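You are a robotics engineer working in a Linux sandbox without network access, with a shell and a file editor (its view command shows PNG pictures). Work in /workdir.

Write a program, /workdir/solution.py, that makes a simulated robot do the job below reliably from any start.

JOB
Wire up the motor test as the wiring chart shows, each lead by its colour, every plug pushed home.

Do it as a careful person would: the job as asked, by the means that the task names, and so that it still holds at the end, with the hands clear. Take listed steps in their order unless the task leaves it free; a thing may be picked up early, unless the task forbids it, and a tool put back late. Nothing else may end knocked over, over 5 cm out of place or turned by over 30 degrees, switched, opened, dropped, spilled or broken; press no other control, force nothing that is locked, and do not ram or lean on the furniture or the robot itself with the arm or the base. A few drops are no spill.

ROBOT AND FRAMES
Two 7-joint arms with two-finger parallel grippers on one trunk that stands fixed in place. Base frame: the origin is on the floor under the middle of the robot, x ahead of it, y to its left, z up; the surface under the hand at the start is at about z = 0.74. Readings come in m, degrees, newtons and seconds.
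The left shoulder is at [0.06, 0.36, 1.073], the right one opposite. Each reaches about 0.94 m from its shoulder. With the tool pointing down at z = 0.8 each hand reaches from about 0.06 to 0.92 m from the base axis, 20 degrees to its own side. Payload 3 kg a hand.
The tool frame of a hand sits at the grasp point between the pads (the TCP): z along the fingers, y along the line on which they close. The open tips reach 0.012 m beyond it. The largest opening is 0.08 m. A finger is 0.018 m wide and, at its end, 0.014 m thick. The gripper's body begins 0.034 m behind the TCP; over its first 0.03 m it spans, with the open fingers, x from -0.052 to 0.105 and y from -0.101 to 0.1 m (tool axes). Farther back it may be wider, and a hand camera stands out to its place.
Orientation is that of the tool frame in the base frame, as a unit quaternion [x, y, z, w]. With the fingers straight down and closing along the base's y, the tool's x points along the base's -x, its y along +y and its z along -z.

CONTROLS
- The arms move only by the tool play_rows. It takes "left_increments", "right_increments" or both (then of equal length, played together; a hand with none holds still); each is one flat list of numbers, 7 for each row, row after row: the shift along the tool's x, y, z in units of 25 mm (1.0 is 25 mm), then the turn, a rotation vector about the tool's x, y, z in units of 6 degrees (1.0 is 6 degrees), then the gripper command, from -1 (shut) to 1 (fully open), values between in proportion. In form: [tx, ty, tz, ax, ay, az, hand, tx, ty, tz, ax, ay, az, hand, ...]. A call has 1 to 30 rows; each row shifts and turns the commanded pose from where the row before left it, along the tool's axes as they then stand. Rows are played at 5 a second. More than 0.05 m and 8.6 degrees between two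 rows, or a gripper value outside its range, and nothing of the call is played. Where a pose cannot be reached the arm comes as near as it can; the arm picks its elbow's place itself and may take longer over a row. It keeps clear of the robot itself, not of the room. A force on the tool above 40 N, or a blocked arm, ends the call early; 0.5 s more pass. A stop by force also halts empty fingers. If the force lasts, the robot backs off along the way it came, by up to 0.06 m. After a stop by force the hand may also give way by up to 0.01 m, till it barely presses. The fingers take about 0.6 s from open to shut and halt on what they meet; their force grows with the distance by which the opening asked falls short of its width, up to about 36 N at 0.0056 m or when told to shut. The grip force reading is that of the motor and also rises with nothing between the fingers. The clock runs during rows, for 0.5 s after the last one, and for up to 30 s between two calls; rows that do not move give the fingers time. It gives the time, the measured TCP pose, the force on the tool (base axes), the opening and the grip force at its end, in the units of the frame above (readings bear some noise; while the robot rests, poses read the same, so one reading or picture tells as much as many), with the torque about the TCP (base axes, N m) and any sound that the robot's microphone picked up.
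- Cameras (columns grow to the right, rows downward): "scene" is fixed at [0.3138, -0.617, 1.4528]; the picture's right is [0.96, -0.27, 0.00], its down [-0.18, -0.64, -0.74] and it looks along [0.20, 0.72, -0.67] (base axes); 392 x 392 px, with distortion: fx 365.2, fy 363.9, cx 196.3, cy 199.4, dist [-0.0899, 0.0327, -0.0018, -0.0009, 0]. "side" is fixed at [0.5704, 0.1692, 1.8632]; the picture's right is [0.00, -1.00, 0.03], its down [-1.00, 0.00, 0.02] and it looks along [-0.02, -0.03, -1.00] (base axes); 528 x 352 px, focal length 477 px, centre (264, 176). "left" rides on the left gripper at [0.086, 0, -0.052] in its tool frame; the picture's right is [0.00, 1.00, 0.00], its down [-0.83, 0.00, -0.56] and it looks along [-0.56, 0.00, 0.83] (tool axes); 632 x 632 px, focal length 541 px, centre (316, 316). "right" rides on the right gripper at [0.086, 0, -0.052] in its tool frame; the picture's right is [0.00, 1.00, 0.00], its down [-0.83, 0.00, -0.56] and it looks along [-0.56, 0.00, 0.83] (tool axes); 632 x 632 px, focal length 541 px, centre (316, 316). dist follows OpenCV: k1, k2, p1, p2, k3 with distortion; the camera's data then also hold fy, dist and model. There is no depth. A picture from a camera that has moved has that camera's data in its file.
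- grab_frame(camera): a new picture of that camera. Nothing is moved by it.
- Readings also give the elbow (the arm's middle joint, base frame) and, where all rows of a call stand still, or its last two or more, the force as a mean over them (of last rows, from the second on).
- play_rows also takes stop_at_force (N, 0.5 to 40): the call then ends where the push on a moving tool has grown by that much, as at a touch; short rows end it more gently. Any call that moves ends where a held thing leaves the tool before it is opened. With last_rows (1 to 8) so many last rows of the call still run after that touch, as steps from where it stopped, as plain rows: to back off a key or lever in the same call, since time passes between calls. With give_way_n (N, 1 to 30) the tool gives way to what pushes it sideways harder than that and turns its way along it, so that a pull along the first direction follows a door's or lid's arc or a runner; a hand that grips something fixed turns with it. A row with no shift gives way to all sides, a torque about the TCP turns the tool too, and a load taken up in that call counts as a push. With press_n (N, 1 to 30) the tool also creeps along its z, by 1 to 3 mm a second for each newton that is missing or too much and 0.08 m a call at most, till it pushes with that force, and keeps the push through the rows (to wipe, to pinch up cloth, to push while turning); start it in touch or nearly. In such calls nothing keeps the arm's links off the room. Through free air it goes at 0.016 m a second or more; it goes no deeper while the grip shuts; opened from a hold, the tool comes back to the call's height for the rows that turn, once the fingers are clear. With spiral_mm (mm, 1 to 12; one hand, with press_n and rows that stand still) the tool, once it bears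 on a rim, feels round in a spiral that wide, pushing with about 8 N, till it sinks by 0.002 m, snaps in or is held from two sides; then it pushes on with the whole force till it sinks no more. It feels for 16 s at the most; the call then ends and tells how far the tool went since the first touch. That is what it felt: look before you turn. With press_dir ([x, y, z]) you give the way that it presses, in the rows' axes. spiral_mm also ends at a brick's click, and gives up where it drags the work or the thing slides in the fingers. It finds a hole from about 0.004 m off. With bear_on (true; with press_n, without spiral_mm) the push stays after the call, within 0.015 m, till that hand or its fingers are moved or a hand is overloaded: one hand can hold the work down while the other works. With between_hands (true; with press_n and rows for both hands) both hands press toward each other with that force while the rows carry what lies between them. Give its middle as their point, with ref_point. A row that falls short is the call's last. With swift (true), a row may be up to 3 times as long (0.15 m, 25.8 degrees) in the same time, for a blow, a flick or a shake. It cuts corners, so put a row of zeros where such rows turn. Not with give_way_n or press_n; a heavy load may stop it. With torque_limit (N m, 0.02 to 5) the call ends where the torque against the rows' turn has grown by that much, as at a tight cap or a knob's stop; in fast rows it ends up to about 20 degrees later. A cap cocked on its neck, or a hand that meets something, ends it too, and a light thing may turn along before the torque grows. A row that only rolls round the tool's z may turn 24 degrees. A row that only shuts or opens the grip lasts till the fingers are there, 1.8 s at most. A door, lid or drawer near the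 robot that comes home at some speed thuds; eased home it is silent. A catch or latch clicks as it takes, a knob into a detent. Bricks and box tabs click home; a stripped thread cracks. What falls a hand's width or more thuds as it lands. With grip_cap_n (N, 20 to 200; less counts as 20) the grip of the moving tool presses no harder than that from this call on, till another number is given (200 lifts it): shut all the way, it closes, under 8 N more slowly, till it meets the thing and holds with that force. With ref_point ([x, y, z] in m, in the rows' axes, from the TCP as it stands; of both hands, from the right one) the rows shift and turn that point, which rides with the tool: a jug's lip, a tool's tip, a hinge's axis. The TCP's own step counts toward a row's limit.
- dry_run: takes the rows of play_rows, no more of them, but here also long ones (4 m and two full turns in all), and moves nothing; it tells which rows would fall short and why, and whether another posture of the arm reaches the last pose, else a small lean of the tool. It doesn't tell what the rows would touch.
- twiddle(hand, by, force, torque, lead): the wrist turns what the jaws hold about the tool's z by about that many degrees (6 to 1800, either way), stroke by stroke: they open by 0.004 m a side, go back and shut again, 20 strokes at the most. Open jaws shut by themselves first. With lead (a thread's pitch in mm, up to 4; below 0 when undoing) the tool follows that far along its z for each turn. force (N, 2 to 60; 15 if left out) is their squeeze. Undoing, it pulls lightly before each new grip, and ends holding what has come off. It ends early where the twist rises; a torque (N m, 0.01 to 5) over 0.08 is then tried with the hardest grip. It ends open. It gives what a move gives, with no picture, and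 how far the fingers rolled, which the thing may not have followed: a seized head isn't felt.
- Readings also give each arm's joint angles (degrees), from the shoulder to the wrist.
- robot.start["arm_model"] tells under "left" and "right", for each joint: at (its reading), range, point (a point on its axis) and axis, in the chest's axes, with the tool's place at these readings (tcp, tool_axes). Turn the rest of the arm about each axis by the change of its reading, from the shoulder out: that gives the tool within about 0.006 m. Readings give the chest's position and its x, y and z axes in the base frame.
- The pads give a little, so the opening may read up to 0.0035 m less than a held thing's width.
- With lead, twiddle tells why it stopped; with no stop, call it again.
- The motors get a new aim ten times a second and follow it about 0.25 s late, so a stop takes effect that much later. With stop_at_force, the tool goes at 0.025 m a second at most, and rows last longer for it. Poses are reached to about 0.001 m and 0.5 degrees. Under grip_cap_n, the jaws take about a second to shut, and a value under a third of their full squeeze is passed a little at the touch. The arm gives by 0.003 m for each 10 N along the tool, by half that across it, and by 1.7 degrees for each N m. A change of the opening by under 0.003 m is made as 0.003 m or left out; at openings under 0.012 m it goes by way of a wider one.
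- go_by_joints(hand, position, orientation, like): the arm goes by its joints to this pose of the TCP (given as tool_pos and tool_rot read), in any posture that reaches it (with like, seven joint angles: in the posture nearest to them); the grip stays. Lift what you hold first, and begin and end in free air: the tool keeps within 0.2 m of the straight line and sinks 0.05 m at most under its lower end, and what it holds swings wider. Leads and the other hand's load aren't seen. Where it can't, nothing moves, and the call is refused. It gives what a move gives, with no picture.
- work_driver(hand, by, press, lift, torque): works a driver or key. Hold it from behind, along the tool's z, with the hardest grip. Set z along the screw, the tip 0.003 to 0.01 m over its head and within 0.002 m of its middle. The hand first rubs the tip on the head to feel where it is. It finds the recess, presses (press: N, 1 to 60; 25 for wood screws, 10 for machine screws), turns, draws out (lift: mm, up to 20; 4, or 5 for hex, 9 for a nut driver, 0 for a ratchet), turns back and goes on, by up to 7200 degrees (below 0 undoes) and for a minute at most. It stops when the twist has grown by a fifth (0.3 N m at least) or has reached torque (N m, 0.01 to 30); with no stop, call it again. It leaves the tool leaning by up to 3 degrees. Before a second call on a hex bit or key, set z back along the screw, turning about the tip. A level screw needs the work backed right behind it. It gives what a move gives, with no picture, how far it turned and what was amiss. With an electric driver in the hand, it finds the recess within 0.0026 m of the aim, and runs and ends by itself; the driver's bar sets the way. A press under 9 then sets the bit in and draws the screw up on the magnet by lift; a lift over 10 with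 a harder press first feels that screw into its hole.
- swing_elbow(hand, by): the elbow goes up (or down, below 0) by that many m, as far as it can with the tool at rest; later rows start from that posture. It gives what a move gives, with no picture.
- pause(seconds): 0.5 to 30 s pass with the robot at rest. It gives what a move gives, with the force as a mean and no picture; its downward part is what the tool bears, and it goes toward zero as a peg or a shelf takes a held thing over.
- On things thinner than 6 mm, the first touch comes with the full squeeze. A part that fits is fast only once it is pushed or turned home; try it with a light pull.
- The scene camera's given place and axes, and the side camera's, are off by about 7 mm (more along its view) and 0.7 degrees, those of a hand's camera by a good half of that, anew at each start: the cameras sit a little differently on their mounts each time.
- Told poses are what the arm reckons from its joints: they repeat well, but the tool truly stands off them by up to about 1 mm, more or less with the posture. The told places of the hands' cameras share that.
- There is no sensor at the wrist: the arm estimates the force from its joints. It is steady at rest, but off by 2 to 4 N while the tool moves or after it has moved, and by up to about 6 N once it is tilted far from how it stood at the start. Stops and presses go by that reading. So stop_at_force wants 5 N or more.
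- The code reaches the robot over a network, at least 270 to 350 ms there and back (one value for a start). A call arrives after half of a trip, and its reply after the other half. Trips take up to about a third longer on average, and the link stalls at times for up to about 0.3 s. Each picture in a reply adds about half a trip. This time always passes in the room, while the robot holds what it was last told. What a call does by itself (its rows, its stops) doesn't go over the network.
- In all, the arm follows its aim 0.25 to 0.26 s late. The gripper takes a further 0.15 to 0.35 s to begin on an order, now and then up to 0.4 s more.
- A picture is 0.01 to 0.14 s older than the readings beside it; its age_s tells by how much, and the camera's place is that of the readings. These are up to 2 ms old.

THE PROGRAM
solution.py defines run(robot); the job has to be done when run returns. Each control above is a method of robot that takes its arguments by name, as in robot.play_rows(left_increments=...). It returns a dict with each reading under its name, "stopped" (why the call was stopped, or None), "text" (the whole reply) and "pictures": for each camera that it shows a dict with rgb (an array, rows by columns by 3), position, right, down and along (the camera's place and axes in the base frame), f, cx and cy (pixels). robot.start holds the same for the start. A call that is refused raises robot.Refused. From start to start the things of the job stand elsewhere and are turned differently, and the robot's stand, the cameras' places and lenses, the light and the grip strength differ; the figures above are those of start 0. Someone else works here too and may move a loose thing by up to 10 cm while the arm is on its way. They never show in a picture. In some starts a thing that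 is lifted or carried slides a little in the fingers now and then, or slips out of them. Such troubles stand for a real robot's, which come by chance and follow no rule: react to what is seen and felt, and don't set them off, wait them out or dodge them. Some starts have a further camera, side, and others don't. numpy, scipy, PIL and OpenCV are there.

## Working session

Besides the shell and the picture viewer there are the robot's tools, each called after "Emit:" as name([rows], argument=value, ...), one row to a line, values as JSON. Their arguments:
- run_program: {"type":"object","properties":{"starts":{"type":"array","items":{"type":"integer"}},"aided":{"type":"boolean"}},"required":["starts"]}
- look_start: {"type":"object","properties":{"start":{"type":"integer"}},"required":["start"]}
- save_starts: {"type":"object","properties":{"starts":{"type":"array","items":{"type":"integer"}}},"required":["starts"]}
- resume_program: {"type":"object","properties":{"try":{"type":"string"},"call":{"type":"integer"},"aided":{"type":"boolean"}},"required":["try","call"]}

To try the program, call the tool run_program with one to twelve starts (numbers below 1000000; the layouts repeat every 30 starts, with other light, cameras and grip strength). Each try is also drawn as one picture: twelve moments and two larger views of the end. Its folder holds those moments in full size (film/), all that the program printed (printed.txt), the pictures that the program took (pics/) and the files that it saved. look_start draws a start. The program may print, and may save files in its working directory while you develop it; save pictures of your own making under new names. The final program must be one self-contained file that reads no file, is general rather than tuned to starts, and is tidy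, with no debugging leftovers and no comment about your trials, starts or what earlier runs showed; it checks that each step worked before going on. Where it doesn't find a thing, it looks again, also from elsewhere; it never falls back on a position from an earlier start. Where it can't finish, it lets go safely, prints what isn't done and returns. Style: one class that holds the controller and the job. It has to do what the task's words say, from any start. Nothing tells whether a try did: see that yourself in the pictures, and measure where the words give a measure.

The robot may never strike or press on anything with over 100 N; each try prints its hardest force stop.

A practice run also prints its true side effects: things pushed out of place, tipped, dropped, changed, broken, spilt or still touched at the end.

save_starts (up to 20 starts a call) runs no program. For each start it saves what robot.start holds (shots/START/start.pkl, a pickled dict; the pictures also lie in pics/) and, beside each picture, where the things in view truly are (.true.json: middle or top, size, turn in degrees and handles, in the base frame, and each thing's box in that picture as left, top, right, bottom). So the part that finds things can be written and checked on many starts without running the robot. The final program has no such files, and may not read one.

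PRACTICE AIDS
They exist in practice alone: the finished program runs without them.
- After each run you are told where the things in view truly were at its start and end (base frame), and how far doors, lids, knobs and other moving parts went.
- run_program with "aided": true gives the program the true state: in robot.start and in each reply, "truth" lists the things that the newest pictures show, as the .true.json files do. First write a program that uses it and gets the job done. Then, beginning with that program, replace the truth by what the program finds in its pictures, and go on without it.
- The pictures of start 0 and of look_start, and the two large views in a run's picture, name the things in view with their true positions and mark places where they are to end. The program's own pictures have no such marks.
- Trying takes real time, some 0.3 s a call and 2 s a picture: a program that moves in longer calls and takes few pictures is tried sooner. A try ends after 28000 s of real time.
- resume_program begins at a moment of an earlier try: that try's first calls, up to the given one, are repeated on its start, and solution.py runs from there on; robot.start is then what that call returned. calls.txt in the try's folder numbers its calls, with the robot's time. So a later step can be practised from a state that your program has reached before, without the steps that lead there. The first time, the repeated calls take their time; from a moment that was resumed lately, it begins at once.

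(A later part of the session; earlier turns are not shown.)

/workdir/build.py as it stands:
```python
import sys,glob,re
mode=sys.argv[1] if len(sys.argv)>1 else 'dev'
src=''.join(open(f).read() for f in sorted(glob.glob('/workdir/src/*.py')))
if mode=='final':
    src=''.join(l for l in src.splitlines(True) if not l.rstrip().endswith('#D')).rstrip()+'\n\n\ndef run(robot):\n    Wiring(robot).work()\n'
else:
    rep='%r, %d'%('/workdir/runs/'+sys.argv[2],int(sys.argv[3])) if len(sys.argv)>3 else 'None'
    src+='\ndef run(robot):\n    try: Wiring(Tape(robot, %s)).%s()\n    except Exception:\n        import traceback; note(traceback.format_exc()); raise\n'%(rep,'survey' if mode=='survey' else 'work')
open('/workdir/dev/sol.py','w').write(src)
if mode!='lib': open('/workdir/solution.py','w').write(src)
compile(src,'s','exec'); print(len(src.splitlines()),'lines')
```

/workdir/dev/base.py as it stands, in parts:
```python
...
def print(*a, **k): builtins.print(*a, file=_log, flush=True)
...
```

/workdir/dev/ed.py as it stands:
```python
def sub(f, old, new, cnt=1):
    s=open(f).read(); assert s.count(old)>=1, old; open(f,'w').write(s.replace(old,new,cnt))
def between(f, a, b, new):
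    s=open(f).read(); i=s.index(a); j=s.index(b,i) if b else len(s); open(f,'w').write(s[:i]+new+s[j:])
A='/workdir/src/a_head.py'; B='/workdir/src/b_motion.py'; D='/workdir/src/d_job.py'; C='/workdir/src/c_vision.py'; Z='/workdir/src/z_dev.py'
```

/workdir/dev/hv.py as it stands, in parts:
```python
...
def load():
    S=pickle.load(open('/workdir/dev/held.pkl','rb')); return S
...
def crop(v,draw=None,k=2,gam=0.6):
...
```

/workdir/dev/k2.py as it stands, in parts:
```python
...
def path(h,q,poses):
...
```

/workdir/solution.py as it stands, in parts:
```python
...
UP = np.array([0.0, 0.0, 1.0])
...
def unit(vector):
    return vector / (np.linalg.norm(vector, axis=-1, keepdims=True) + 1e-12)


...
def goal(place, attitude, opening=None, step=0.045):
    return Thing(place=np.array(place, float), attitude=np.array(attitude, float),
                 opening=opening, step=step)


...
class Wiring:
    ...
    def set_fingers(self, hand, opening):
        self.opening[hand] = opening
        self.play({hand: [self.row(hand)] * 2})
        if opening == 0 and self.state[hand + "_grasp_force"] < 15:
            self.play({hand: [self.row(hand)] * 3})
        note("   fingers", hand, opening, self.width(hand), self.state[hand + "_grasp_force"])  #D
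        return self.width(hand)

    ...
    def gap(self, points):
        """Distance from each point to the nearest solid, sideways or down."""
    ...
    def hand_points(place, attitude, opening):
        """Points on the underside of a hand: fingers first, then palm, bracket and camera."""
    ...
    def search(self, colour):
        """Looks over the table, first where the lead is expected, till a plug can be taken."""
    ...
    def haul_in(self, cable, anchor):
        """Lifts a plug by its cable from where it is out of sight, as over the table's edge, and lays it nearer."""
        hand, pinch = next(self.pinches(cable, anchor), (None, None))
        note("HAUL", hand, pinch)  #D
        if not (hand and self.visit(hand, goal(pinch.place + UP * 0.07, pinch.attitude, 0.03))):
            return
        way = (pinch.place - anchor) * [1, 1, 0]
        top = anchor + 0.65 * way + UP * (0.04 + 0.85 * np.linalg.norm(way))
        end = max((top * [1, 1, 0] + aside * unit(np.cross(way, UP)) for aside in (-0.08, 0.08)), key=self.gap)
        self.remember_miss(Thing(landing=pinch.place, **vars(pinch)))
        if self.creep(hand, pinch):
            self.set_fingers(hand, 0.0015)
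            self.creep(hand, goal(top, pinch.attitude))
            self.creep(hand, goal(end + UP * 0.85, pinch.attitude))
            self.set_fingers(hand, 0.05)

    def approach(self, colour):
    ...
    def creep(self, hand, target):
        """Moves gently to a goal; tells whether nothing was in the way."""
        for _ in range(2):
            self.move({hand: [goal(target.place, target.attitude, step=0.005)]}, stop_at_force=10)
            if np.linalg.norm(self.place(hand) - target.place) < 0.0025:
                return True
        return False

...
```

View /workdir/v/b.png

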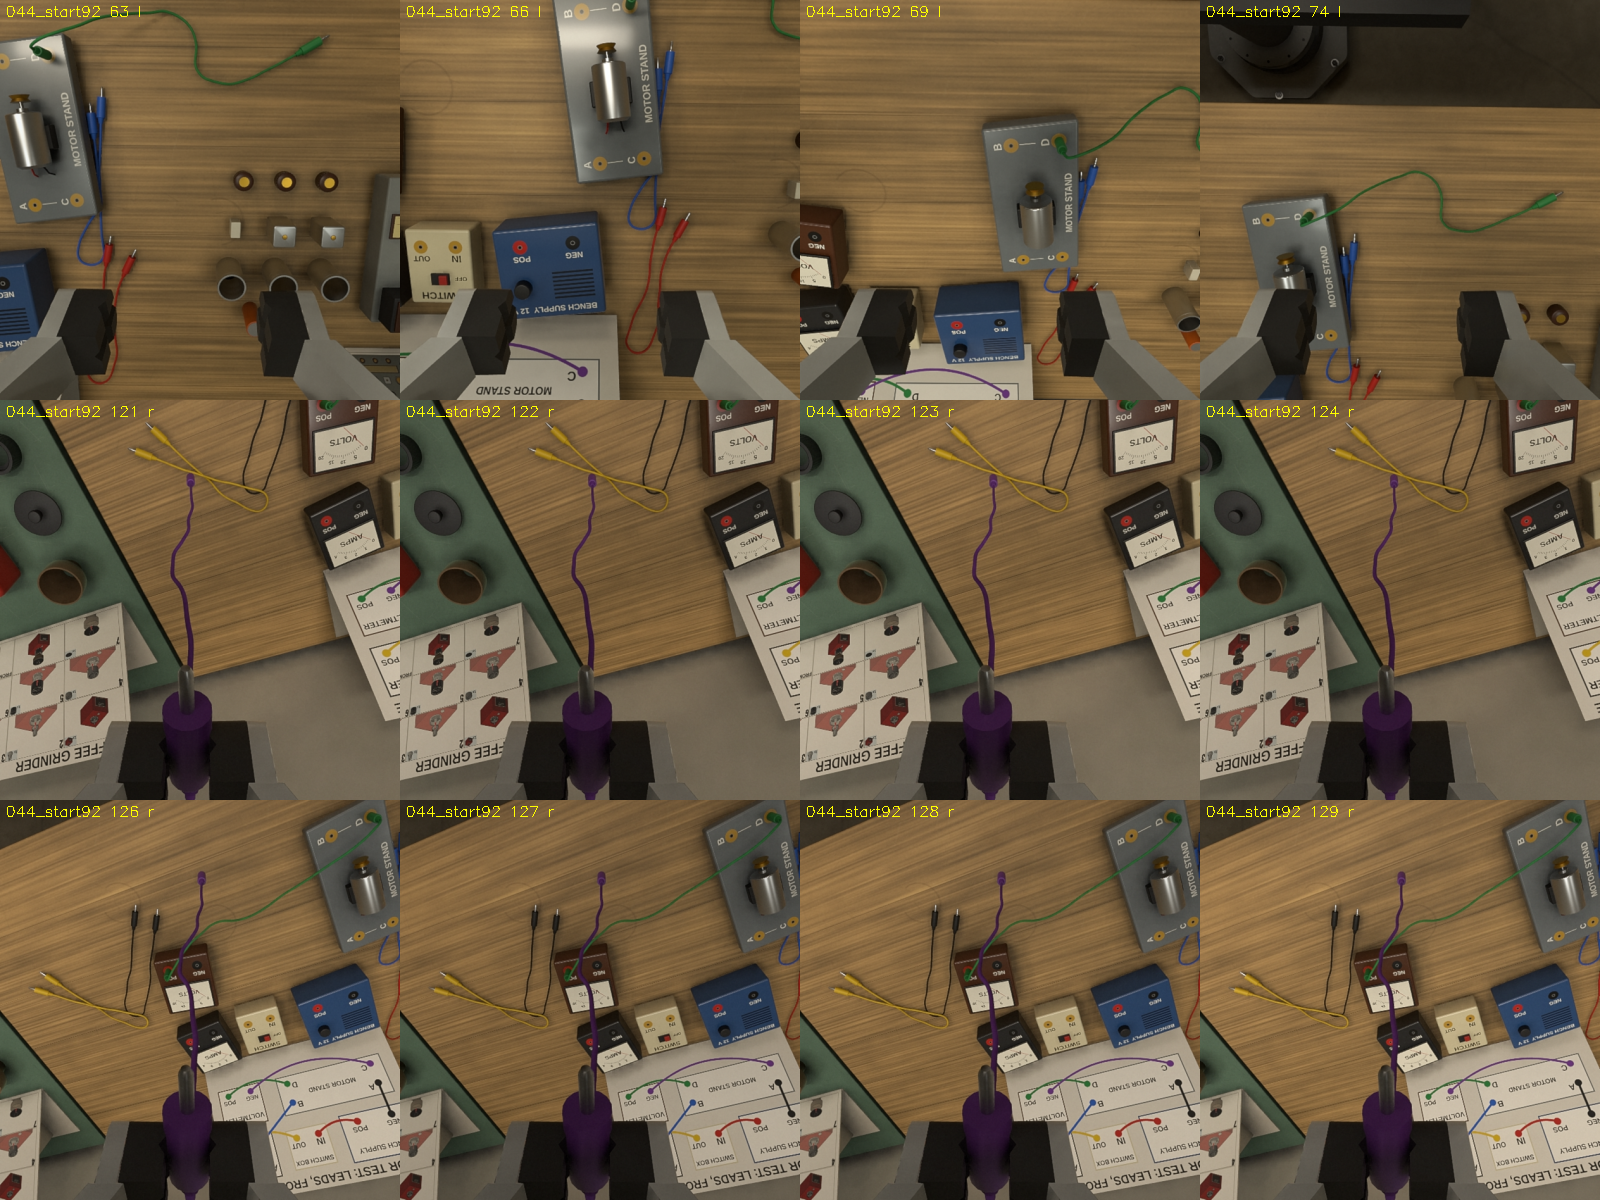

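```bash
cd /workdir/dev && python3 - <<'E'
from ed import *
sub(D,'''        end = max((top * [1, 1, 0] + aside * unit(np.cross(way, UP)) for aside in (-0.08, 0.08)), key=self.gap)
''','''        end = max((pinch.place - 0.35 * way + aside * unit(np.cross(way, UP)) for aside in (-0.08, 0.08)),
                  key=lambda end: self.gap(self.hand_points(end, pinch.attitude, 0.07)).min())
''')
sub(D,'''            self.creep(hand, goal(end + UP * 0.85, pinch.attitude))
            self.set_fingers(hand, 0.05)
''','''            # Let go in the air, a cable may stay hanging on a pad.
            self.creep(hand, goal(end + UP * 0.004, pinch.attitude))
            self.set_fingers(hand, 0.07)
''')
E
cd .. && python3 build.py final && python3 - <<'E'
import ast,re,builtins,symtable
s=open('solution.py').read()
print(max(map(len,s.splitlines())), bool(re.search(r'\bnote\(',s)), '#D' in s, 'DEV' in s)
t=ast.parse(s)
defined={n.name for n in ast.walk(t) if isinstance(n,(ast.FunctionDef,ast.ClassDef))}
attrs={n.attr for n in ast.walk(t) if isinstance(n,ast.Attribute) and isinstance(n.value,ast.Name) and n.value.id=='self'}
stored={n.attr for n in ast.walk(t) if isinstance(n,ast.Attribute) and isinstance(n.ctx,ast.Store)}
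print('undefined attrs',attrs-defined-stored)
names={n.id for n in ast.walk(t) if isinstance(n,ast.Name) and isinstance(n.ctx,ast.Load)}
print('unused defs',defined-attrs-names)
bound={n.id for n in ast.walk(t) if isinstance(n,ast.Name) and isinstance(n.ctx,ast.Store)}|{a.arg for n in ast.walk(t) if isinstance(n,ast.arguments) for a in n.args}|defined|{(a.asname or a.name) for n in ast.walk(t) if isinstance(n,(ast.Import,ast.ImportFrom)) for a in n.names}|{n.name for n in ast.walk(t) if isinstance(n,ast.ExceptHandler)}
print('undefined names',names-bound-set(dir(builtins)))
E
grep -n -B2 -A3 "def wrist_yaw" solution.py; sed -n '/def pinches/,/def approach/p' solution.py; tail -n 6 solution.py; cp -r src src_045; cp solution.py solution_final_045.py
```

```text
1802 lines
120 False False False
undefined attrs set()
unused defs {'work', 'run', '__init__'}
undefined names {'options'}
213-
214-    @staticmethod
215:    def wrist_yaw(hand, yaw):
216-        """The same yaw, counted the way round that the wrist can turn."""
217-        return SIDE[hand] * ((SIDE[hand] * yaw + 237.5) % 360 - 237.5)
218-
    def pinches(self, cable, anchor):
        """Hands and goals for pinching a cable where it lies straight on open table, the farthest first."""
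        for point in sorted(cable[self.nearest(cable, self.clutter) > 0.025], key=lambda p: -span(p, anchor)):
            piece = cable[np.linalg.norm(cable - point, axis=1) < 0.02]
            if len(piece) < 15 or not 0.15 < span(point, anchor) < 0.4:
                continue
            _, spread, (way, *_) = np.linalg.svd(piece - piece.mean(0), full_matrices=False)
            hand, place = "left" if point[1] > 0 else "right", piece.mean(0) + UP * 0.0125
            pinch = goal(place, (bearing(way * np.sign(way[0])), 0, 0))
            if (spread[1] < 0.35 * spread[0] and self.reaches(hand, place, pinch.attitude[0])
                    and self.gap(self.hand_points(place, pinch.attitude, 0.03)).min() > 0.002
                    and all(span(miss.place, place) > 0.015 for miss in self.misses)):
                yield hand, pinch

    def haul_in(self, cable, anchor):
        """Lifts a plug by its cable from where it is out of sight, as over the table's edge, and lays it nearer."""
        hand, pinch = next(self.pinches(cable, anchor), (None, None))
        if not (hand and self.visit(hand, goal(pinch.place + UP * 0.07, pinch.attitude, 0.03))):
            return
        way = (pinch.place - anchor) * [1, 1, 0]
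        top = anchor + 0.65 * way + UP * (0.04 + 0.85 * np.linalg.norm(way))
        end = max((pinch.place - 0.35 * way + aside * unit(np.cross(way, UP)) for aside in (-0.08, 0.08)),
                  key=lambda end: self.gap(self.hand_points(end, pinch.attitude, 0.07)).min())
        self.remember_miss(Thing(landing=pinch.place, **vars(pinch)))
        if self.creep(hand, pinch):
            self.set_fingers(hand, 0.0015)
            self.creep(hand, goal(top, pinch.attitude))
            # Let go in the air, a cable may stay hanging on a pad.
            self.creep(hand, goal(end + UP * 0.004, pinch.attitude))
            self.set_fingers(hand, 0.07)

    def approach(self, colour):
            undone = ["nothing is wired, as the boxes or the chart could not be made out"]
        print("Not done: " + "; ".join(undone) + "." if undone else "All plugs are home as the chart shows.")


def run(robot):
    Wiring(robot).work()
```

Emit:
run_program(starts=[130,131,132,133,134,135,136,137,138,139,140,141])

```text
start 130: the program ran to its end; ended at 1607 s after 801 calls; force stops 0; side effects: none; picture: runs/045_start130/film.png
truly, at the start (base frame, m): red lead middle [0.73, 0.308, 0.742]; red plug middle [0.599, 0.334, 0.746], turned -93.0 degrees; red plug middle [0.597, 0.294, 0.746], turned -93.0 degrees; yellow lead middle [0.829, -0.447, 0.742]; yellow plug middle [0.7, -0.407, 0.746], turned -99.0 degrees; yellow plug middle [0.694, -0.446, 0.746], turned -99.0 degrees; blue lead middle [0.647, 0.399, 0.742]; blue plug middle [0.513, 0.394, 0.746], turned -80.0 degrees; blue plug middle [0.521, 0.355, 0.746], turned -80.0 degrees; black lead middle [0.575, -0.232, 0.742]; black plug middle [0.474, -0.144, 0.746], turned -100.0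 degrees; black plug middle [0.468, -0.183, 0.746], turned -100.0 degrees; green lead middle [0.832, 0.294, 0.743]; green plug middle [0.703, 0.259, 0.746], turned -67.0 degrees; green plug middle [0.718, 0.222, 0.746], turned -66.0 degrees; purple lead middle [0.734, -0.374, 0.742]
truly, at the end (base frame, m): red lead middle [0.66, 0.013, 0.826]; red plug middle [0.745, -0.006, 0.801], turned -54.0 degrees; red plug middle [0.721, 0.082, 0.821], turned 90.0 degrees; yellow lead middle [0.687, -0.095, 0.825]; yellow plug middle [0.752, -0.186, 0.801], turned 93.0 degrees; yellow plug middle [0.745, -0.054, 0.801], turned 172.0 degrees; blue lead middle [0.741, -0.089, 0.798]; blue plug middle [0.639, -0.056, 0.783], turned 179.0 degrees; blue plug middle [0.751, -0.13, 0.801], turned 23.0 degrees; black lead middle [0.644, 0.179, 0.788]; black plug middle [0.629, 0.134, 0.783], turned 125.0 degrees; black plug middle [0.721, 0.152, 0.821], turned -100.0 degrees; green lead middle [0.501, -0.108, 0.786]; green plug middle [0.579, -0.059, 0.783], turned 117.0 degrees; green plug middle [0.549, -0.186, 0.801], turned -131.0 degrees; purple lead middle [0.518, 0.004, 0.791]
Setback: the blue plug did not find the socket ammeter NEG.
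All plugs are home as the chart shows.

start 131: the program ran to its end; ended at 1099 s after 516 calls; force stops 0; side effects: none; picture: runs/045_start131/film.png
truly, at the start (base frame, m): red lead middle [0.737, 0.268, 0.744]; red plug middle [0.595, 0.28, 0.746], turned -92.0 degrees; red plug middle [0.618, 0.226, 0.746], turned -80.0 degrees; yellow lead middle [0.591, -0.41, 0.743]; yellow plug middle [0.461, -0.384, 0.746], turned -92.0 degrees; yellow plug middle [0.46, -0.425, 0.746], turned -92.0 degrees; blue lead middle [0.705, 0.282, 0.744]; blue plug middle [0.601, 0.366, 0.746], turned -123.0 degrees; blue plug middle [0.58, 0.331, 0.746], turned -120.0 degrees; black lead middle [0.748, -0.353, 0.742]; black plug middle [0.63, -0.289, 0.746], turned -110.0 degrees; black plug middle [0.616, -0.327, 0.746], turned -110.0 degrees; green lead middle [0.719, 0.193, 0.742]; green plug middle [0.586, 0.192, 0.746], turned -85.0 degrees; green plug middle [0.589, 0.153, 0.746], turned -80.0 degrees; purple lead middle [0.676, -0.447, 0.742]
truly, at the end (base frame, m): red lead middle [0.67, 0.009, 0.814]; red plug middle [0.724, 0.026, 0.821], turned 105.0 degrees; red plug middle [0.711, -0.053, 0.801], turned 79.0 degrees; yellow lead middle [0.648, -0.164, 0.816]; yellow plug middle [0.712, -0.101, 0.801], turned -48.0 degrees; yellow plug middle [0.725, -0.227, 0.801], turned 97.0 degrees; blue lead middle [0.629, -0.202, 0.815]; blue plug middle [0.728, -0.171, 0.801], turned 8.0 degrees; blue plug middle [0.633, -0.093, 0.783], turned 163.0 degrees; black lead middle [0.603, 0.107, 0.824]; black plug middle [0.721, 0.096, 0.821], turned -41.0 degrees; black plug middle [0.63, 0.097, 0.783], turned 18.0 degrees; green lead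 middle [0.512, -0.203, 0.796]; green plug middle [0.573, -0.094, 0.783], turned 122.0 degrees; green plug middle [0.571, -0.232, 0.801], turned -150.0 degrees; purple lead middle [0.526, -0.04, 0.804]
All plugs are home as the chart shows.

start 132: the program ran to its end; ended at 1162 s after 521 calls; force stops 0; side effects: none; picture: runs/045_start132/film.png
truly, at the start (base frame, m): red lead middle [0.581, 0.373, 0.742]; red plug middle [0.447, 0.382, 0.746], turned -85.0 degrees; red plug middle [0.45, 0.342, 0.746], turned -85.0 degrees; yellow lead middle [0.781, -0.349, 0.742]; yellow plug middle [0.648, -0.328, 0.746], turned -90.0 degrees; yellow plug middle [0.648, -0.368, 0.746], turned -90.0 degrees; blue lead middle [0.711, 0.42, 0.742]; blue plug middle [0.582, 0.454, 0.746], turned -97.0 degrees; blue plug middle [0.577, 0.414, 0.746], turned -93.0 degrees; black lead middle [0.599, -0.246, 0.746]; black plug middle [0.476, -0.198, 0.746], turned -103.0 degrees; black plug middle [0.467, -0.238, 0.746], turned -103.0 degrees; green lead middle [0.547, 0.189, 0.771]; green plug middle [0.426, 0.188, 0.746], turned -85.0 degrees; green plug middle [0.429, 0.147, 0.746], turned -85.0 degrees; purple lead middle [0.664, -0.228, 0.742]
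truly, at the end (base frame, m): red lead middle [0.624, 0.071, 0.811]; red plug middle [0.698, 0.13, 0.821], turned 93.0 degrees; red plug middle [0.695, 0.044, 0.801], turned 91.0 degrees; yellow lead middle [0.607, -0.055, 0.824]; yellow plug middle [0.679, -0.13, 0.801], turned 86.0 degrees; yellow plug middle [0.695, -0.004, 0.801], turned 116.0 degrees; blue lead middle [0.572, -0.094, 0.816]; blue plug middle [0.674, -0.074, 0.801], turned -110.0 degrees; blue plug middle [0.594, 0.012, 0.783], turned 178.0 degrees; black lead middle [0.591, 0.242, 0.793]; black plug middle [0.687, 0.199, 0.821], turned -90.0 degrees; black plug middle [0.593, 0.202, 0.783], turned -54.0 degrees; green lead middle [0.466, -0.037, 0.789]; green plug middle [0.534, 0.012, 0.783], turned 180.0 degrees; green plug middle [0.485, -0.128, 0.801], turned -166.0 degrees; purple lead middle [0.463, 0.077, 0.801]
All plugs are home as the chart shows.

start 133: the program ran to its end; ended at 1233 s after 564 calls; force stops 0; side effects: none; picture: runs/045_start133/film.png
truly, at the start (base frame, m): red lead middle [0.592, 0.308, 0.742]; red plug middle [0.457, 0.322, 0.746], turned -82.0 degrees; red plug middle [0.463, 0.281, 0.746], turned -82.0 degrees; yellow lead middle [0.768, -0.493, 0.742]; yellow plug middle [0.675, -0.396, 0.746], turned -128.0 degrees; yellow plug middle [0.651, -0.427, 0.746], turned -128.0 degrees; blue lead middle [0.652, 0.389, 0.742]; blue plug middle [0.518, 0.374, 0.746], turned -75.0 degrees; blue plug middle [0.529, 0.335, 0.746], turned -75.0 degrees; black lead middle [0.601, -0.2, 0.77]; black plug middle [0.496, -0.212, 0.746], turned -86.0 degrees; black plug middle [0.499, -0.252, 0.746], turned -86.0 degrees; green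 lead middle [0.609, 0.185, 0.742]; green plug middle [0.502, 0.193, 0.746], turned -125.0 degrees; green plug middle [0.479, 0.16, 0.746], turned -125.0 degrees; purple lead middle [0.673, -0.293, 0.742]
truly, at the end (base frame, m): red lead middle [0.688, 0.087, 0.836]; red plug middle [0.729, 0.082, 0.821], turned 97.0 degrees; red plug middle [0.748, -0.006, 0.801], turned -145.0 degrees; yellow lead middle [0.684, -0.09, 0.826]; yellow plug middle [0.733, -0.18, 0.801], turned 86.0 degrees; yellow plug middle [0.757, -0.053, 0.801], turned -141.0 degrees; blue lead middle [0.631, -0.152, 0.823]; blue plug middle [0.737, -0.124, 0.801], turned -34.0 degrees; blue plug middle [0.632, -0.047, 0.783], turned 166.0 degrees; black lead middle [0.62, 0.141, 0.807]; black plug middle [0.636, 0.143, 0.783], turned 69.0 degrees; black plug middle [0.725, 0.152, 0.821], turned -148.0 degrees; green lead middle [0.491, -0.127, 0.783]; green plug middle [0.566, -0.193, 0.801], turned 127.0 degrees; green plug middle [0.572, -0.045, 0.783], turned 113.0 degrees; purple lead middle [0.531, 0.008, 0.792]
All plugs are home as the chart shows.

start 134: the program ran to its end; ended at 1550 s after 693 calls; force stops 0; side effects: none; picture: runs/045_start134/film.png
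truly, at the start (base frame, m): red lead middle [0.741, 0.33, 0.742]; red plug middle [0.608, 0.324, 0.746], turned -79.0 degrees; red plug middle [0.615, 0.284, 0.746], turned -79.0 degrees; yellow lead middle [0.777, -0.487, 0.742]; yellow plug middle [0.675, -0.4, 0.746], turned -122.0 degrees; yellow plug middle [0.653, -0.434, 0.746], turned -122.0 degrees; blue lead middle [0.552, 0.351, 0.742]; blue plug middle [0.444, 0.429, 0.746], turned -117.0 degrees; blue plug middle [0.425, 0.394, 0.746], turned -117.0 degrees; black lead middle [0.554, -0.225, 0.742]; black plug middle [0.426, -0.193, 0.746], turned -56.0 degrees; black plug middle [0.448, -0.227, 0.746], turned -56.0 degrees; green lead middle [0.731, 0.202, 0.742]; green plug middle [0.603, 0.242, 0.746], turned -98.0 degrees; green plug middle [0.597, 0.201, 0.746], turned -98.0 degrees; purple lead middle [0.584, -0.434, 0.742]
truly, at the end (base frame, m): red lead middle [0.607, 0.045, 0.836]; red plug middle [0.695, -0.006, 0.801], turned 17.0 degrees; red plug middle [0.679, 0.094, 0.821], turned 99.0 degrees; yellow lead middle [0.691, -0.141, 0.81]; yellow plug middle [0.682, -0.186, 0.801], turned 88.0 degrees; yellow plug middle [0.695, -0.054, 0.801], turned -150.0 degrees; blue lead middle [0.581, -0.152, 0.827]; blue plug middle [0.675, -0.131, 0.801], turned -49.0 degrees; blue plug middle [0.593, -0.044, 0.783], turned 163.0 degrees; black lead middle [0.607, 0.209, 0.803]; black plug middle [0.66, 0.161, 0.821], turned -36.0 degrees; black plug middle [0.596, 0.146, 0.783], turned -9.0 degrees; green lead middle [0.479, -0.088, 0.795]; green plug middle [0.513, -0.179, 0.801], turned -172.0 degrees; green plug middle [0.533, -0.044, 0.783], turned 85.0 degrees; purple lead middle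 [0.48, 0.014, 0.793]
Setback: the green plug slipped out of the fingers.
Setback: the green plug slipped out of the fingers.
All plugs are home as the chart shows.

start 135: the program ran to its end; ended at 1140 s after 517 calls; force stops 0; side effects: none; picture: runs/045_start135/film.png
truly, at the start (base frame, m): red lead middle [0.65, 0.215, 0.742]; red plug middle [0.525, 0.245, 0.746], turned -105.0 degrees; red plug middle [0.514, 0.206, 0.746], turned -105.0 degrees; yellow lead middle [0.647, -0.447, 0.744]; yellow plug middle [0.52, -0.489, 0.746], turned -63.0 degrees; yellow plug middle [0.537, -0.524, 0.746], turned -62.0 degrees; blue lead middle [0.661, 0.382, 0.742]; blue plug middle [0.525, 0.388, 0.746], turned -66.0 degrees; blue plug middle [0.541, 0.351, 0.746], turned -66.0 degrees; black lead middle [0.595, -0.386, 0.742]; black plug middle [0.489, -0.303, 0.746], turned -119.0 degrees; black plug middle [0.47, -0.338, 0.746], turned -119.0 degrees; green lead middle [0.738, 0.159, 0.742]; green plug middle [0.607, 0.186, 0.746], turned -93.0 degrees; green plug middle [0.605, 0.146, 0.746], turned -93.0 degrees; purple lead middle [0.735, -0.428, 0.744]
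truly, at the end (base frame, m): red lead middle [0.69, -0.081, 0.811]; red plug middle [0.745, -0.056, 0.801], turned 103.0 degrees; red plug middle [0.729, 0.022, 0.821], turned 101.0 degrees; yellow lead middle [0.668, -0.177, 0.826]; yellow plug middle [0.743, -0.242, 0.801], turned -99.0 degrees; yellow plug middle [0.745, -0.104, 0.801], turned -161.0 degrees; blue lead middle [0.627, -0.208, 0.82]; blue plug middle [0.734, -0.187, 0.801], turned -40.0 degrees; blue plug middle [0.642, -0.105, 0.783], turned 163.0 degrees; black lead middle [0.678, 0.162, 0.799]; black plug middle [0.649, 0.085, 0.783], turned 27.0 degrees; green lead middle [0.541, -0.177, 0.783]; green plug middle [0.565, -0.244, 0.801], turned 136.0 degrees; green plug middle [0.582, -0.103, 0.783], turned -82.0 degrees; purple lead middle [0.525, -0.045, 0.79]; purple plug middle [0.568, -0.188, 0.801], turned 100.0 degrees
All plugs are home as the chart shows.

start 136: the program ran to its end; ended at 1297 s after 592 calls; force stops 0; side effects: none; picture: runs/045_start136/film.png
truly, at the start (base frame, m): red lead middle [0.506, 0.246, 0.742]; red plug middle [0.373, 0.237, 0.746], turned -78.0 degrees; red plug middle [0.381, 0.198, 0.746], turned -78.0 degrees; yellow lead middle [0.561, -0.414, 0.742]; yellow plug middle [0.433, -0.455, 0.746], turned -63.0 degrees; yellow plug middle [0.451, -0.491, 0.746], turned -63.0 degrees; blue lead middle [0.696, 0.274, 0.742]; blue plug middle [0.588, 0.354, 0.746], turned -118.0 degrees; blue plug middle [0.57, 0.318, 0.746], turned -118.0 degrees; black lead middle [0.527, -0.298, 0.743]; black plug middle [0.39, -0.293, 0.746], turned -71.0 degrees; black plug middle [0.403, -0.332, 0.746], turned -72.0 degrees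; green lead middle [0.676, 0.156, 0.742]; green plug middle [0.56, 0.21, 0.746], turned -119.0 degrees; green plug middle [0.54, 0.175, 0.746], turned -119.0 degrees; purple lead middle [0.609, -0.326, 0.742]
truly, at the end (base frame, m): red lead middle [0.599, -0.052, 0.806]; red plug middle [0.645, -0.056, 0.801], turned 14.0 degrees; red plug middle [0.638, 0.025, 0.821], turned 100.0 degrees; yellow lead middle [0.64, -0.196, 0.81]; yellow plug middle [0.63, -0.227, 0.801], turned 84.0 degrees; yellow plug middle [0.645, -0.104, 0.801], turned -171.0 degrees; blue lead middle [0.533, -0.191, 0.826]; blue plug middle [0.639, -0.172, 0.801], turned -117.0 degrees; blue plug middle [0.544, -0.087, 0.783], turned 172.0 degrees; black lead middle [0.555, 0.042, 0.816]; black plug middle [0.642, 0.095, 0.821], turned -24.0 degrees; black plug middle [0.544, 0.103, 0.783], turned -164.0 degrees; green lead middle [0.396, -0.146, 0.784]; green plug middle [0.42, -0.225, 0.801], turned 110.0 degrees; green plug middle [0.484, -0.087, 0.783], turned -78.0 degrees; purple lead middle [0.408, -0.023, 0.789]
Setback: the red plug could not be lifted where it lay.
All plugs are home as the chart shows.

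start 137: the program ran to its end; ended at 1174 s after 547 calls; force stops 0; side effects: none; picture: runs/045_start137/film.png
truly, at the start (base frame, m): red lead middle [0.543, 0.415, 0.742]; red plug middle [0.417, 0.462, 0.746], turned -102.0 degrees; red plug middle [0.409, 0.422, 0.746], turned -102.0 degrees; yellow lead middle [0.53, -0.323, 0.742]; yellow plug middle [0.418, -0.249, 0.746], turned -115.0 degrees; yellow plug middle [0.401, -0.285, 0.746], turned -115.0 degrees; blue lead middle [0.459, 0.382, 0.746]; blue plug middle [0.375, 0.372, 0.746], turned -125.0 degrees; blue plug middle [0.352, 0.339, 0.746], turned -125.0 degrees; black lead middle [0.467, -0.138, 0.743]; black plug middle [0.352, -0.081, 0.746], turned -59.0 degrees; black plug middle [0.373, -0.115, 0.746], turned -59.0 degrees; green lead middle [0.604, 0.347, 0.742]; green plug middle [0.473, 0.375, 0.746], turned -93.0 degrees; green plug middle [0.47, 0.335, 0.746], turned -93.0 degrees; purple lead middle [0.564, -0.257, 0.742]
truly, at the end (base frame, m): red lead middle [0.602, 0.17, 0.838]; red plug middle [0.665, 0.1, 0.801], turned -26.0 degrees; red plug middle [0.619, 0.185, 0.821], turned 99.0 degrees; yellow lead middle [0.594, 0.01, 0.807]; yellow plug middle [0.635, -0.085, 0.801], turned 92.0 degrees; yellow plug middle [0.667, 0.052, 0.801], turned -172.0 degrees; blue lead middle [0.578, 0.047, 0.792]; blue plug middle [0.635, -0.029, 0.801], turned -99.0 degrees; blue plug middle [0.521, 0.047, 0.783], turned 171.0 degrees; black lead middle [0.6, 0.167, 0.819]; black plug middle [0.527, 0.237, 0.783], turned -56.0 degrees; black plug middle [0.618, 0.255, 0.821], turned -116.0 degrees; green lead middle [0.468, -0.013, 0.799]; green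 plug middle [0.441, -0.088, 0.801], turned 81.0 degrees; green plug middle [0.461, 0.049, 0.783], turned 99.0 degrees; purple lead middle [0.446, 0.087, 0.797]
Setback: an arm did not get where it was sent.
All plugs are home as the chart shows.

start 138: the program ran to its end; ended at 1213 s after 546 calls; force stops 0; side effects: none; picture: runs/045_start138/film.png
truly, at the start (base frame, m): red lead middle [0.551, 0.368, 0.742]; red plug middle [0.43, 0.311, 0.746], turned -56.0 degrees; red plug middle [0.452, 0.278, 0.746], turned -56.0 degrees; yellow lead middle [0.609, -0.359, 0.742]; yellow plug middle [0.472, -0.358, 0.746], turned -68.0 degrees; yellow plug middle [0.487, -0.395, 0.746], turned -68.0 degrees; blue lead middle [0.593, 0.463, 0.742]; blue plug middle [0.456, 0.458, 0.746], turned -69.0 degrees; blue plug middle [0.471, 0.421, 0.746], turned -69.0 degrees; black lead middle [0.569, -0.288, 0.742]; black plug middle [0.453, -0.22, 0.746], turned -112.0 degrees; black plug middle [0.438, -0.258, 0.746], turned -112.0 degrees; green lead middle [0.571, 0.159, 0.742]; green plug middle [0.449, 0.216, 0.746], turned -106.0 degrees; green plug middle [0.438, 0.177, 0.746], turned -107.0 degrees; purple lead middle [0.698, -0.299, 0.743]
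truly, at the end (base frame, m): red lead middle [0.62, 0.061, 0.825]; red plug middle [0.694, 0.044, 0.801], turned -64.0 degrees; red plug middle [0.684, 0.12, 0.821], turned 93.0 degrees; yellow lead middle [0.619, -0.042, 0.824]; yellow plug middle [0.671, -0.134, 0.801], turned 90.0 degrees; yellow plug middle [0.694, -0.004, 0.801], turned -100.0 degrees; blue lead middle [0.595, -0.09, 0.797]; blue plug middle [0.669, -0.078, 0.801], turned -84.0 degrees; blue plug middle [0.578, 0.001, 0.783], turned 171.0 degrees; black lead middle [0.601, 0.216, 0.796]; black plug middle [0.682, 0.19, 0.821], turned 64.0 degrees; black plug middle [0.6, 0.19, 0.783], turned 104.0 degrees; green lead middle [0.468, -0.072, 0.779]; green plug middle [0.519, 0.008, 0.783], turned 106.0 degrees; green plug middle [0.476, -0.137, 0.801], turned 65.0 degrees; purple lead middle [0.472, 0.071, 0.793]
All plugs are home as the chart shows.

start 139: the program ran to its end; ended at 1018 s after 484 calls; force stops 0; side effects: none; picture: runs/045_start139/film.png
truly, at the start (base frame, m): red lead middle [0.571, 0.439, 0.742]; red plug middle [0.443, 0.397, 0.746], turned -63.0 degrees; red plug middle [0.461, 0.361, 0.746], turned -63.0 degrees; yellow lead middle [0.622, -0.304, 0.742]; yellow plug middle [0.488, -0.287, 0.746], turned -89.0 degrees; yellow plug middle [0.489, -0.327, 0.746], turned -89.0 degrees; blue lead middle [0.575, 0.56, 0.742]; blue plug middle [0.443, 0.541, 0.746], turned -73.0 degrees; blue plug middle [0.454, 0.502, 0.746], turned -73.0 degrees; black lead middle [0.757, -0.112, 0.742]; black plug middle [0.622, -0.094, 0.746], turned -82.0 degrees; black plug middle [0.628, -0.134, 0.746], turned -82.0 degrees; green lead middle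 [0.741, 0.411, 0.742]; green plug middle [0.607, 0.415, 0.746], turned -83.0 degrees; green plug middle [0.612, 0.375, 0.746], turned -83.0 degrees; purple lead middle [0.642, -0.164, 0.742]
truly, at the end (base frame, m): red lead middle [0.675, 0.14, 0.815]; red plug middle [0.684, 0.236, 0.821], turned 98.0 degrees; red plug middle [0.684, 0.154, 0.801], turned -50.0 degrees; yellow lead middle [0.609, 0.058, 0.823]; yellow plug middle [0.701, -0.024, 0.801], turned 95.0 degrees; yellow plug middle [0.687, 0.106, 0.801], turned -134.0 degrees; blue lead middle [0.612, 0.012, 0.796]; blue plug middle [0.583, 0.104, 0.783], turned 170.0 degrees; black lead middle [0.59, 0.334, 0.799]; black plug middle [0.684, 0.306, 0.821], turned -4.0 degrees; black plug middle [0.599, 0.293, 0.783], turned 121.0 degrees; green lead middle [0.516, 0.052, 0.799]; green plug middle [0.483, -0.024, 0.801], turned 70.0 degrees; green plug middle [0.523, 0.109, 0.783], turned 107.0 degrees; purple lead middle [0.481, 0.164, 0.788]; purple plug middle [0.539, 0.298, 0.783], turned 49.0 degrees
All plugs are home as the chart shows.

start 140: the program ran to its end; ended at 1081 s after 495 calls; force stops 0; side effects: none; picture: runs/045_start140/film.png
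truly, at the start (base frame, m): red lead middle [0.699, 0.45, 0.742]; red plug middle [0.569, 0.481, 0.746], turned -95.0 degrees; red plug middle [0.565, 0.441, 0.746], turned -95.0 degrees; yellow lead middle [0.635, -0.182, 0.742]; yellow plug middle [0.498, -0.181, 0.746], turned -65.0 degrees; yellow plug middle [0.515, -0.217, 0.746], turned -65.0 degrees; blue lead middle [0.598, 0.39, 0.742]; blue plug middle [0.468, 0.422, 0.746], turned -95.0 degrees; blue plug middle [0.464, 0.382, 0.746], turned -95.0 degrees; black lead middle [0.751, -0.129, 0.743]; black plug middle [0.622, -0.091, 0.746], turned -98.0 degrees; black plug middle [0.617, -0.131, 0.746], turned -98.0 degrees; green lead middle [0.803, 0.397, 0.742]; green plug middle [0.672, 0.424, 0.746], turned -96.0 degrees; green plug middle [0.67, 0.384, 0.746], turned -93.0 degrees; purple lead middle [0.625, -0.128, 0.742]
truly, at the end (base frame, m): red lead middle [0.663, 0.2, 0.829]; red plug middle [0.754, 0.146, 0.801], turned -3.0 degrees; red plug middle [0.734, 0.239, 0.821], turned 95.0 degrees; yellow lead middle [0.665, 0.007, 0.819]; yellow plug middle [0.739, -0.031, 0.801], turned -60.0 degrees; yellow plug middle [0.753, 0.098, 0.801], turned 88.0 degrees; blue lead middle [0.643, 0.008, 0.809]; blue plug middle [0.645, 0.097, 0.783], turned -166.0 degrees; blue plug middle [0.738, 0.025, 0.801], turned 135.0 degrees; black lead middle [0.659, 0.245, 0.806]; black plug middle [0.74, 0.309, 0.821], turned -29.0 degrees; black plug middle [0.567, 0.271, 0.783], turned 152.0 degrees; green lead middle [0.51, 0.014, 0.796]; green plug middle [0.568, -0.041, 0.801], turned -2.0 degrees; green plug middle [0.59, 0.073, 0.783], turned 140.0 degrees; purple lead middle [0.481, 0.099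, 0.795]
Setback: the black plug could not be lifted where it lay.
All plugs are home as the chart shows.

start 141: the program ran to its end; ended at 1326 s after 601 calls; force stops 0; side effects: none; picture: runs/045_start141/film.png
truly, at the start (base frame, m): red lead middle [0.503, 0.193, 0.761]; red plug middle [0.422, 0.274, 0.746], turned -126.0 degrees; red plug middle [0.398, 0.242, 0.746], turned -126.0 degrees; yellow lead middle [0.677, -0.365, 0.742]; yellow plug middle [0.543, -0.356, 0.746], turned -85.0 degrees; yellow plug middle [0.546, -0.396, 0.746], turned -85.0 degrees; blue lead middle [0.646, 0.419, 0.742]; blue plug middle [0.513, 0.438, 0.746], turned -90.0 degrees; blue plug middle [0.513, 0.398, 0.746], turned -90.0 degrees; black lead middle [0.519, -0.168, 0.744]; black plug middle [0.402, -0.099, 0.746], turned -89.0 degrees; black plug middle [0.403, -0.139, 0.746], turned -89.0 degrees; green lead middle [0.702, 0.314, 0.742]; green plug middle [0.568, 0.326, 0.746], turned -87.0 degrees; green plug middle [0.57, 0.286, 0.746], turned -87.0 degrees; purple lead middle [0.53, -0.2, 0.742]
truly, at the end (base frame, m): red lead middle [0.651, 0.126, 0.827]; red plug middle [0.685, 0.13, 0.821], turned -123.0 degrees; red plug middle [0.692, 0.043, 0.801], turned 79.0 degrees; yellow lead middle [0.624, -0.053, 0.837]; yellow plug middle [0.693, -0.133, 0.801], turned 87.0 degrees; yellow plug middle [0.688, -0.005, 0.801], turned -171.0 degrees; blue lead middle [0.579, -0.085, 0.825]; blue plug middle [0.697, -0.077, 0.801], turned -129.0 degrees; blue plug middle [0.6, 0.019, 0.783], turned 178.0 degrees; black lead middle [0.614, 0.231, 0.791]; black plug middle [0.585, 0.208, 0.783], turned 120.0 degrees; black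 plug middle [0.685, 0.2, 0.821], turned -128.0 degrees; green lead middle [0.541, -0.042, 0.799]; green plug middle [0.53, -0.131, 0.801], turned 52.0 degrees; green plug middle [0.54, 0.014, 0.783], turned 116.0 degrees; purple lead middle [0.49, 0.066, 0.799]
All plugs are home as the chart shows.
```

```bash
cd /workdir; cmp solution.py solution_final_045.py && echo same; ls runs/045_start130 ; tail -n 16 runs/045_start130/calls.txt | cut -c1-160; ls runs/045_start130/pics | sort -n | tail -n 18 | tr '\n' ' '; python3 - <<'E'
from PIL import Image, ImageDraw
import glob, json, numpy as np, cv2, os
for part,starts in enumerate((range(130,136),range(136,142))):
    o=Image.new('RGB',(1600,3*450))
    for k,s in enumerate(starts):
        fs=sorted(glob.glob(f'runs/045_start{s}/pics/*.png'),key=lambda f:int(os.path.basename(f).split('_')[0]))[-8:]
        # views 4,5 look steeply at the boxes from the front; blend none, show both side by side
        tiles=[]
        for f in (fs[5],fs[4]):
            j=json.load(open(f[:-4]+'.json')); im=Image.open(f).convert('RGB')
            tiles.append(im.crop((60 if f==fs[5] else 60,130,572,632)).resize((400,392),Image.LANCZOS))
        x,y=k%2*800,k//2*450
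        for n,t in enumerate(tiles): o.paste(t,(x+400*n,y+30))
        ImageDraw.Draw(o).text((x+5,y+8),f'start {s}',fill=(255,255,0))
    o.save(f'v/end{part}.png')
E
```

```text
same
calls.txt
film
film.png
pics
printed.txt
solution.py
786 1581.7 s play_rows
787 1582.1 s grab_frame
788 1582.6 s grab_frame
789 1585.5 s play_rows
790 1585.9 s grab_frame
791 1586.4 s grab_frame
792 1589.7 s play_rows
793 1590.0 s grab_frame
794 1590.5 s grab_frame
795 1593.7 s play_rows
796 1595.8 s go_by_joints
797 1599.2 s play_rows
798 1599.5 s grab_frame
799 1600.1 s grab_frame
800 1603.7 s play_rows
801 1606.5 s go_by_joints
831_right.json 831_right.png 846_left.json 846_left.png 847_right.json 847_right.png 849_left.json 849_left.png 850_right.json 850_right.png 852_left.json 852_left.png 853_right.json 853_right.png 857_left.json 857_left.png 858_right.json 858_right.png 
```

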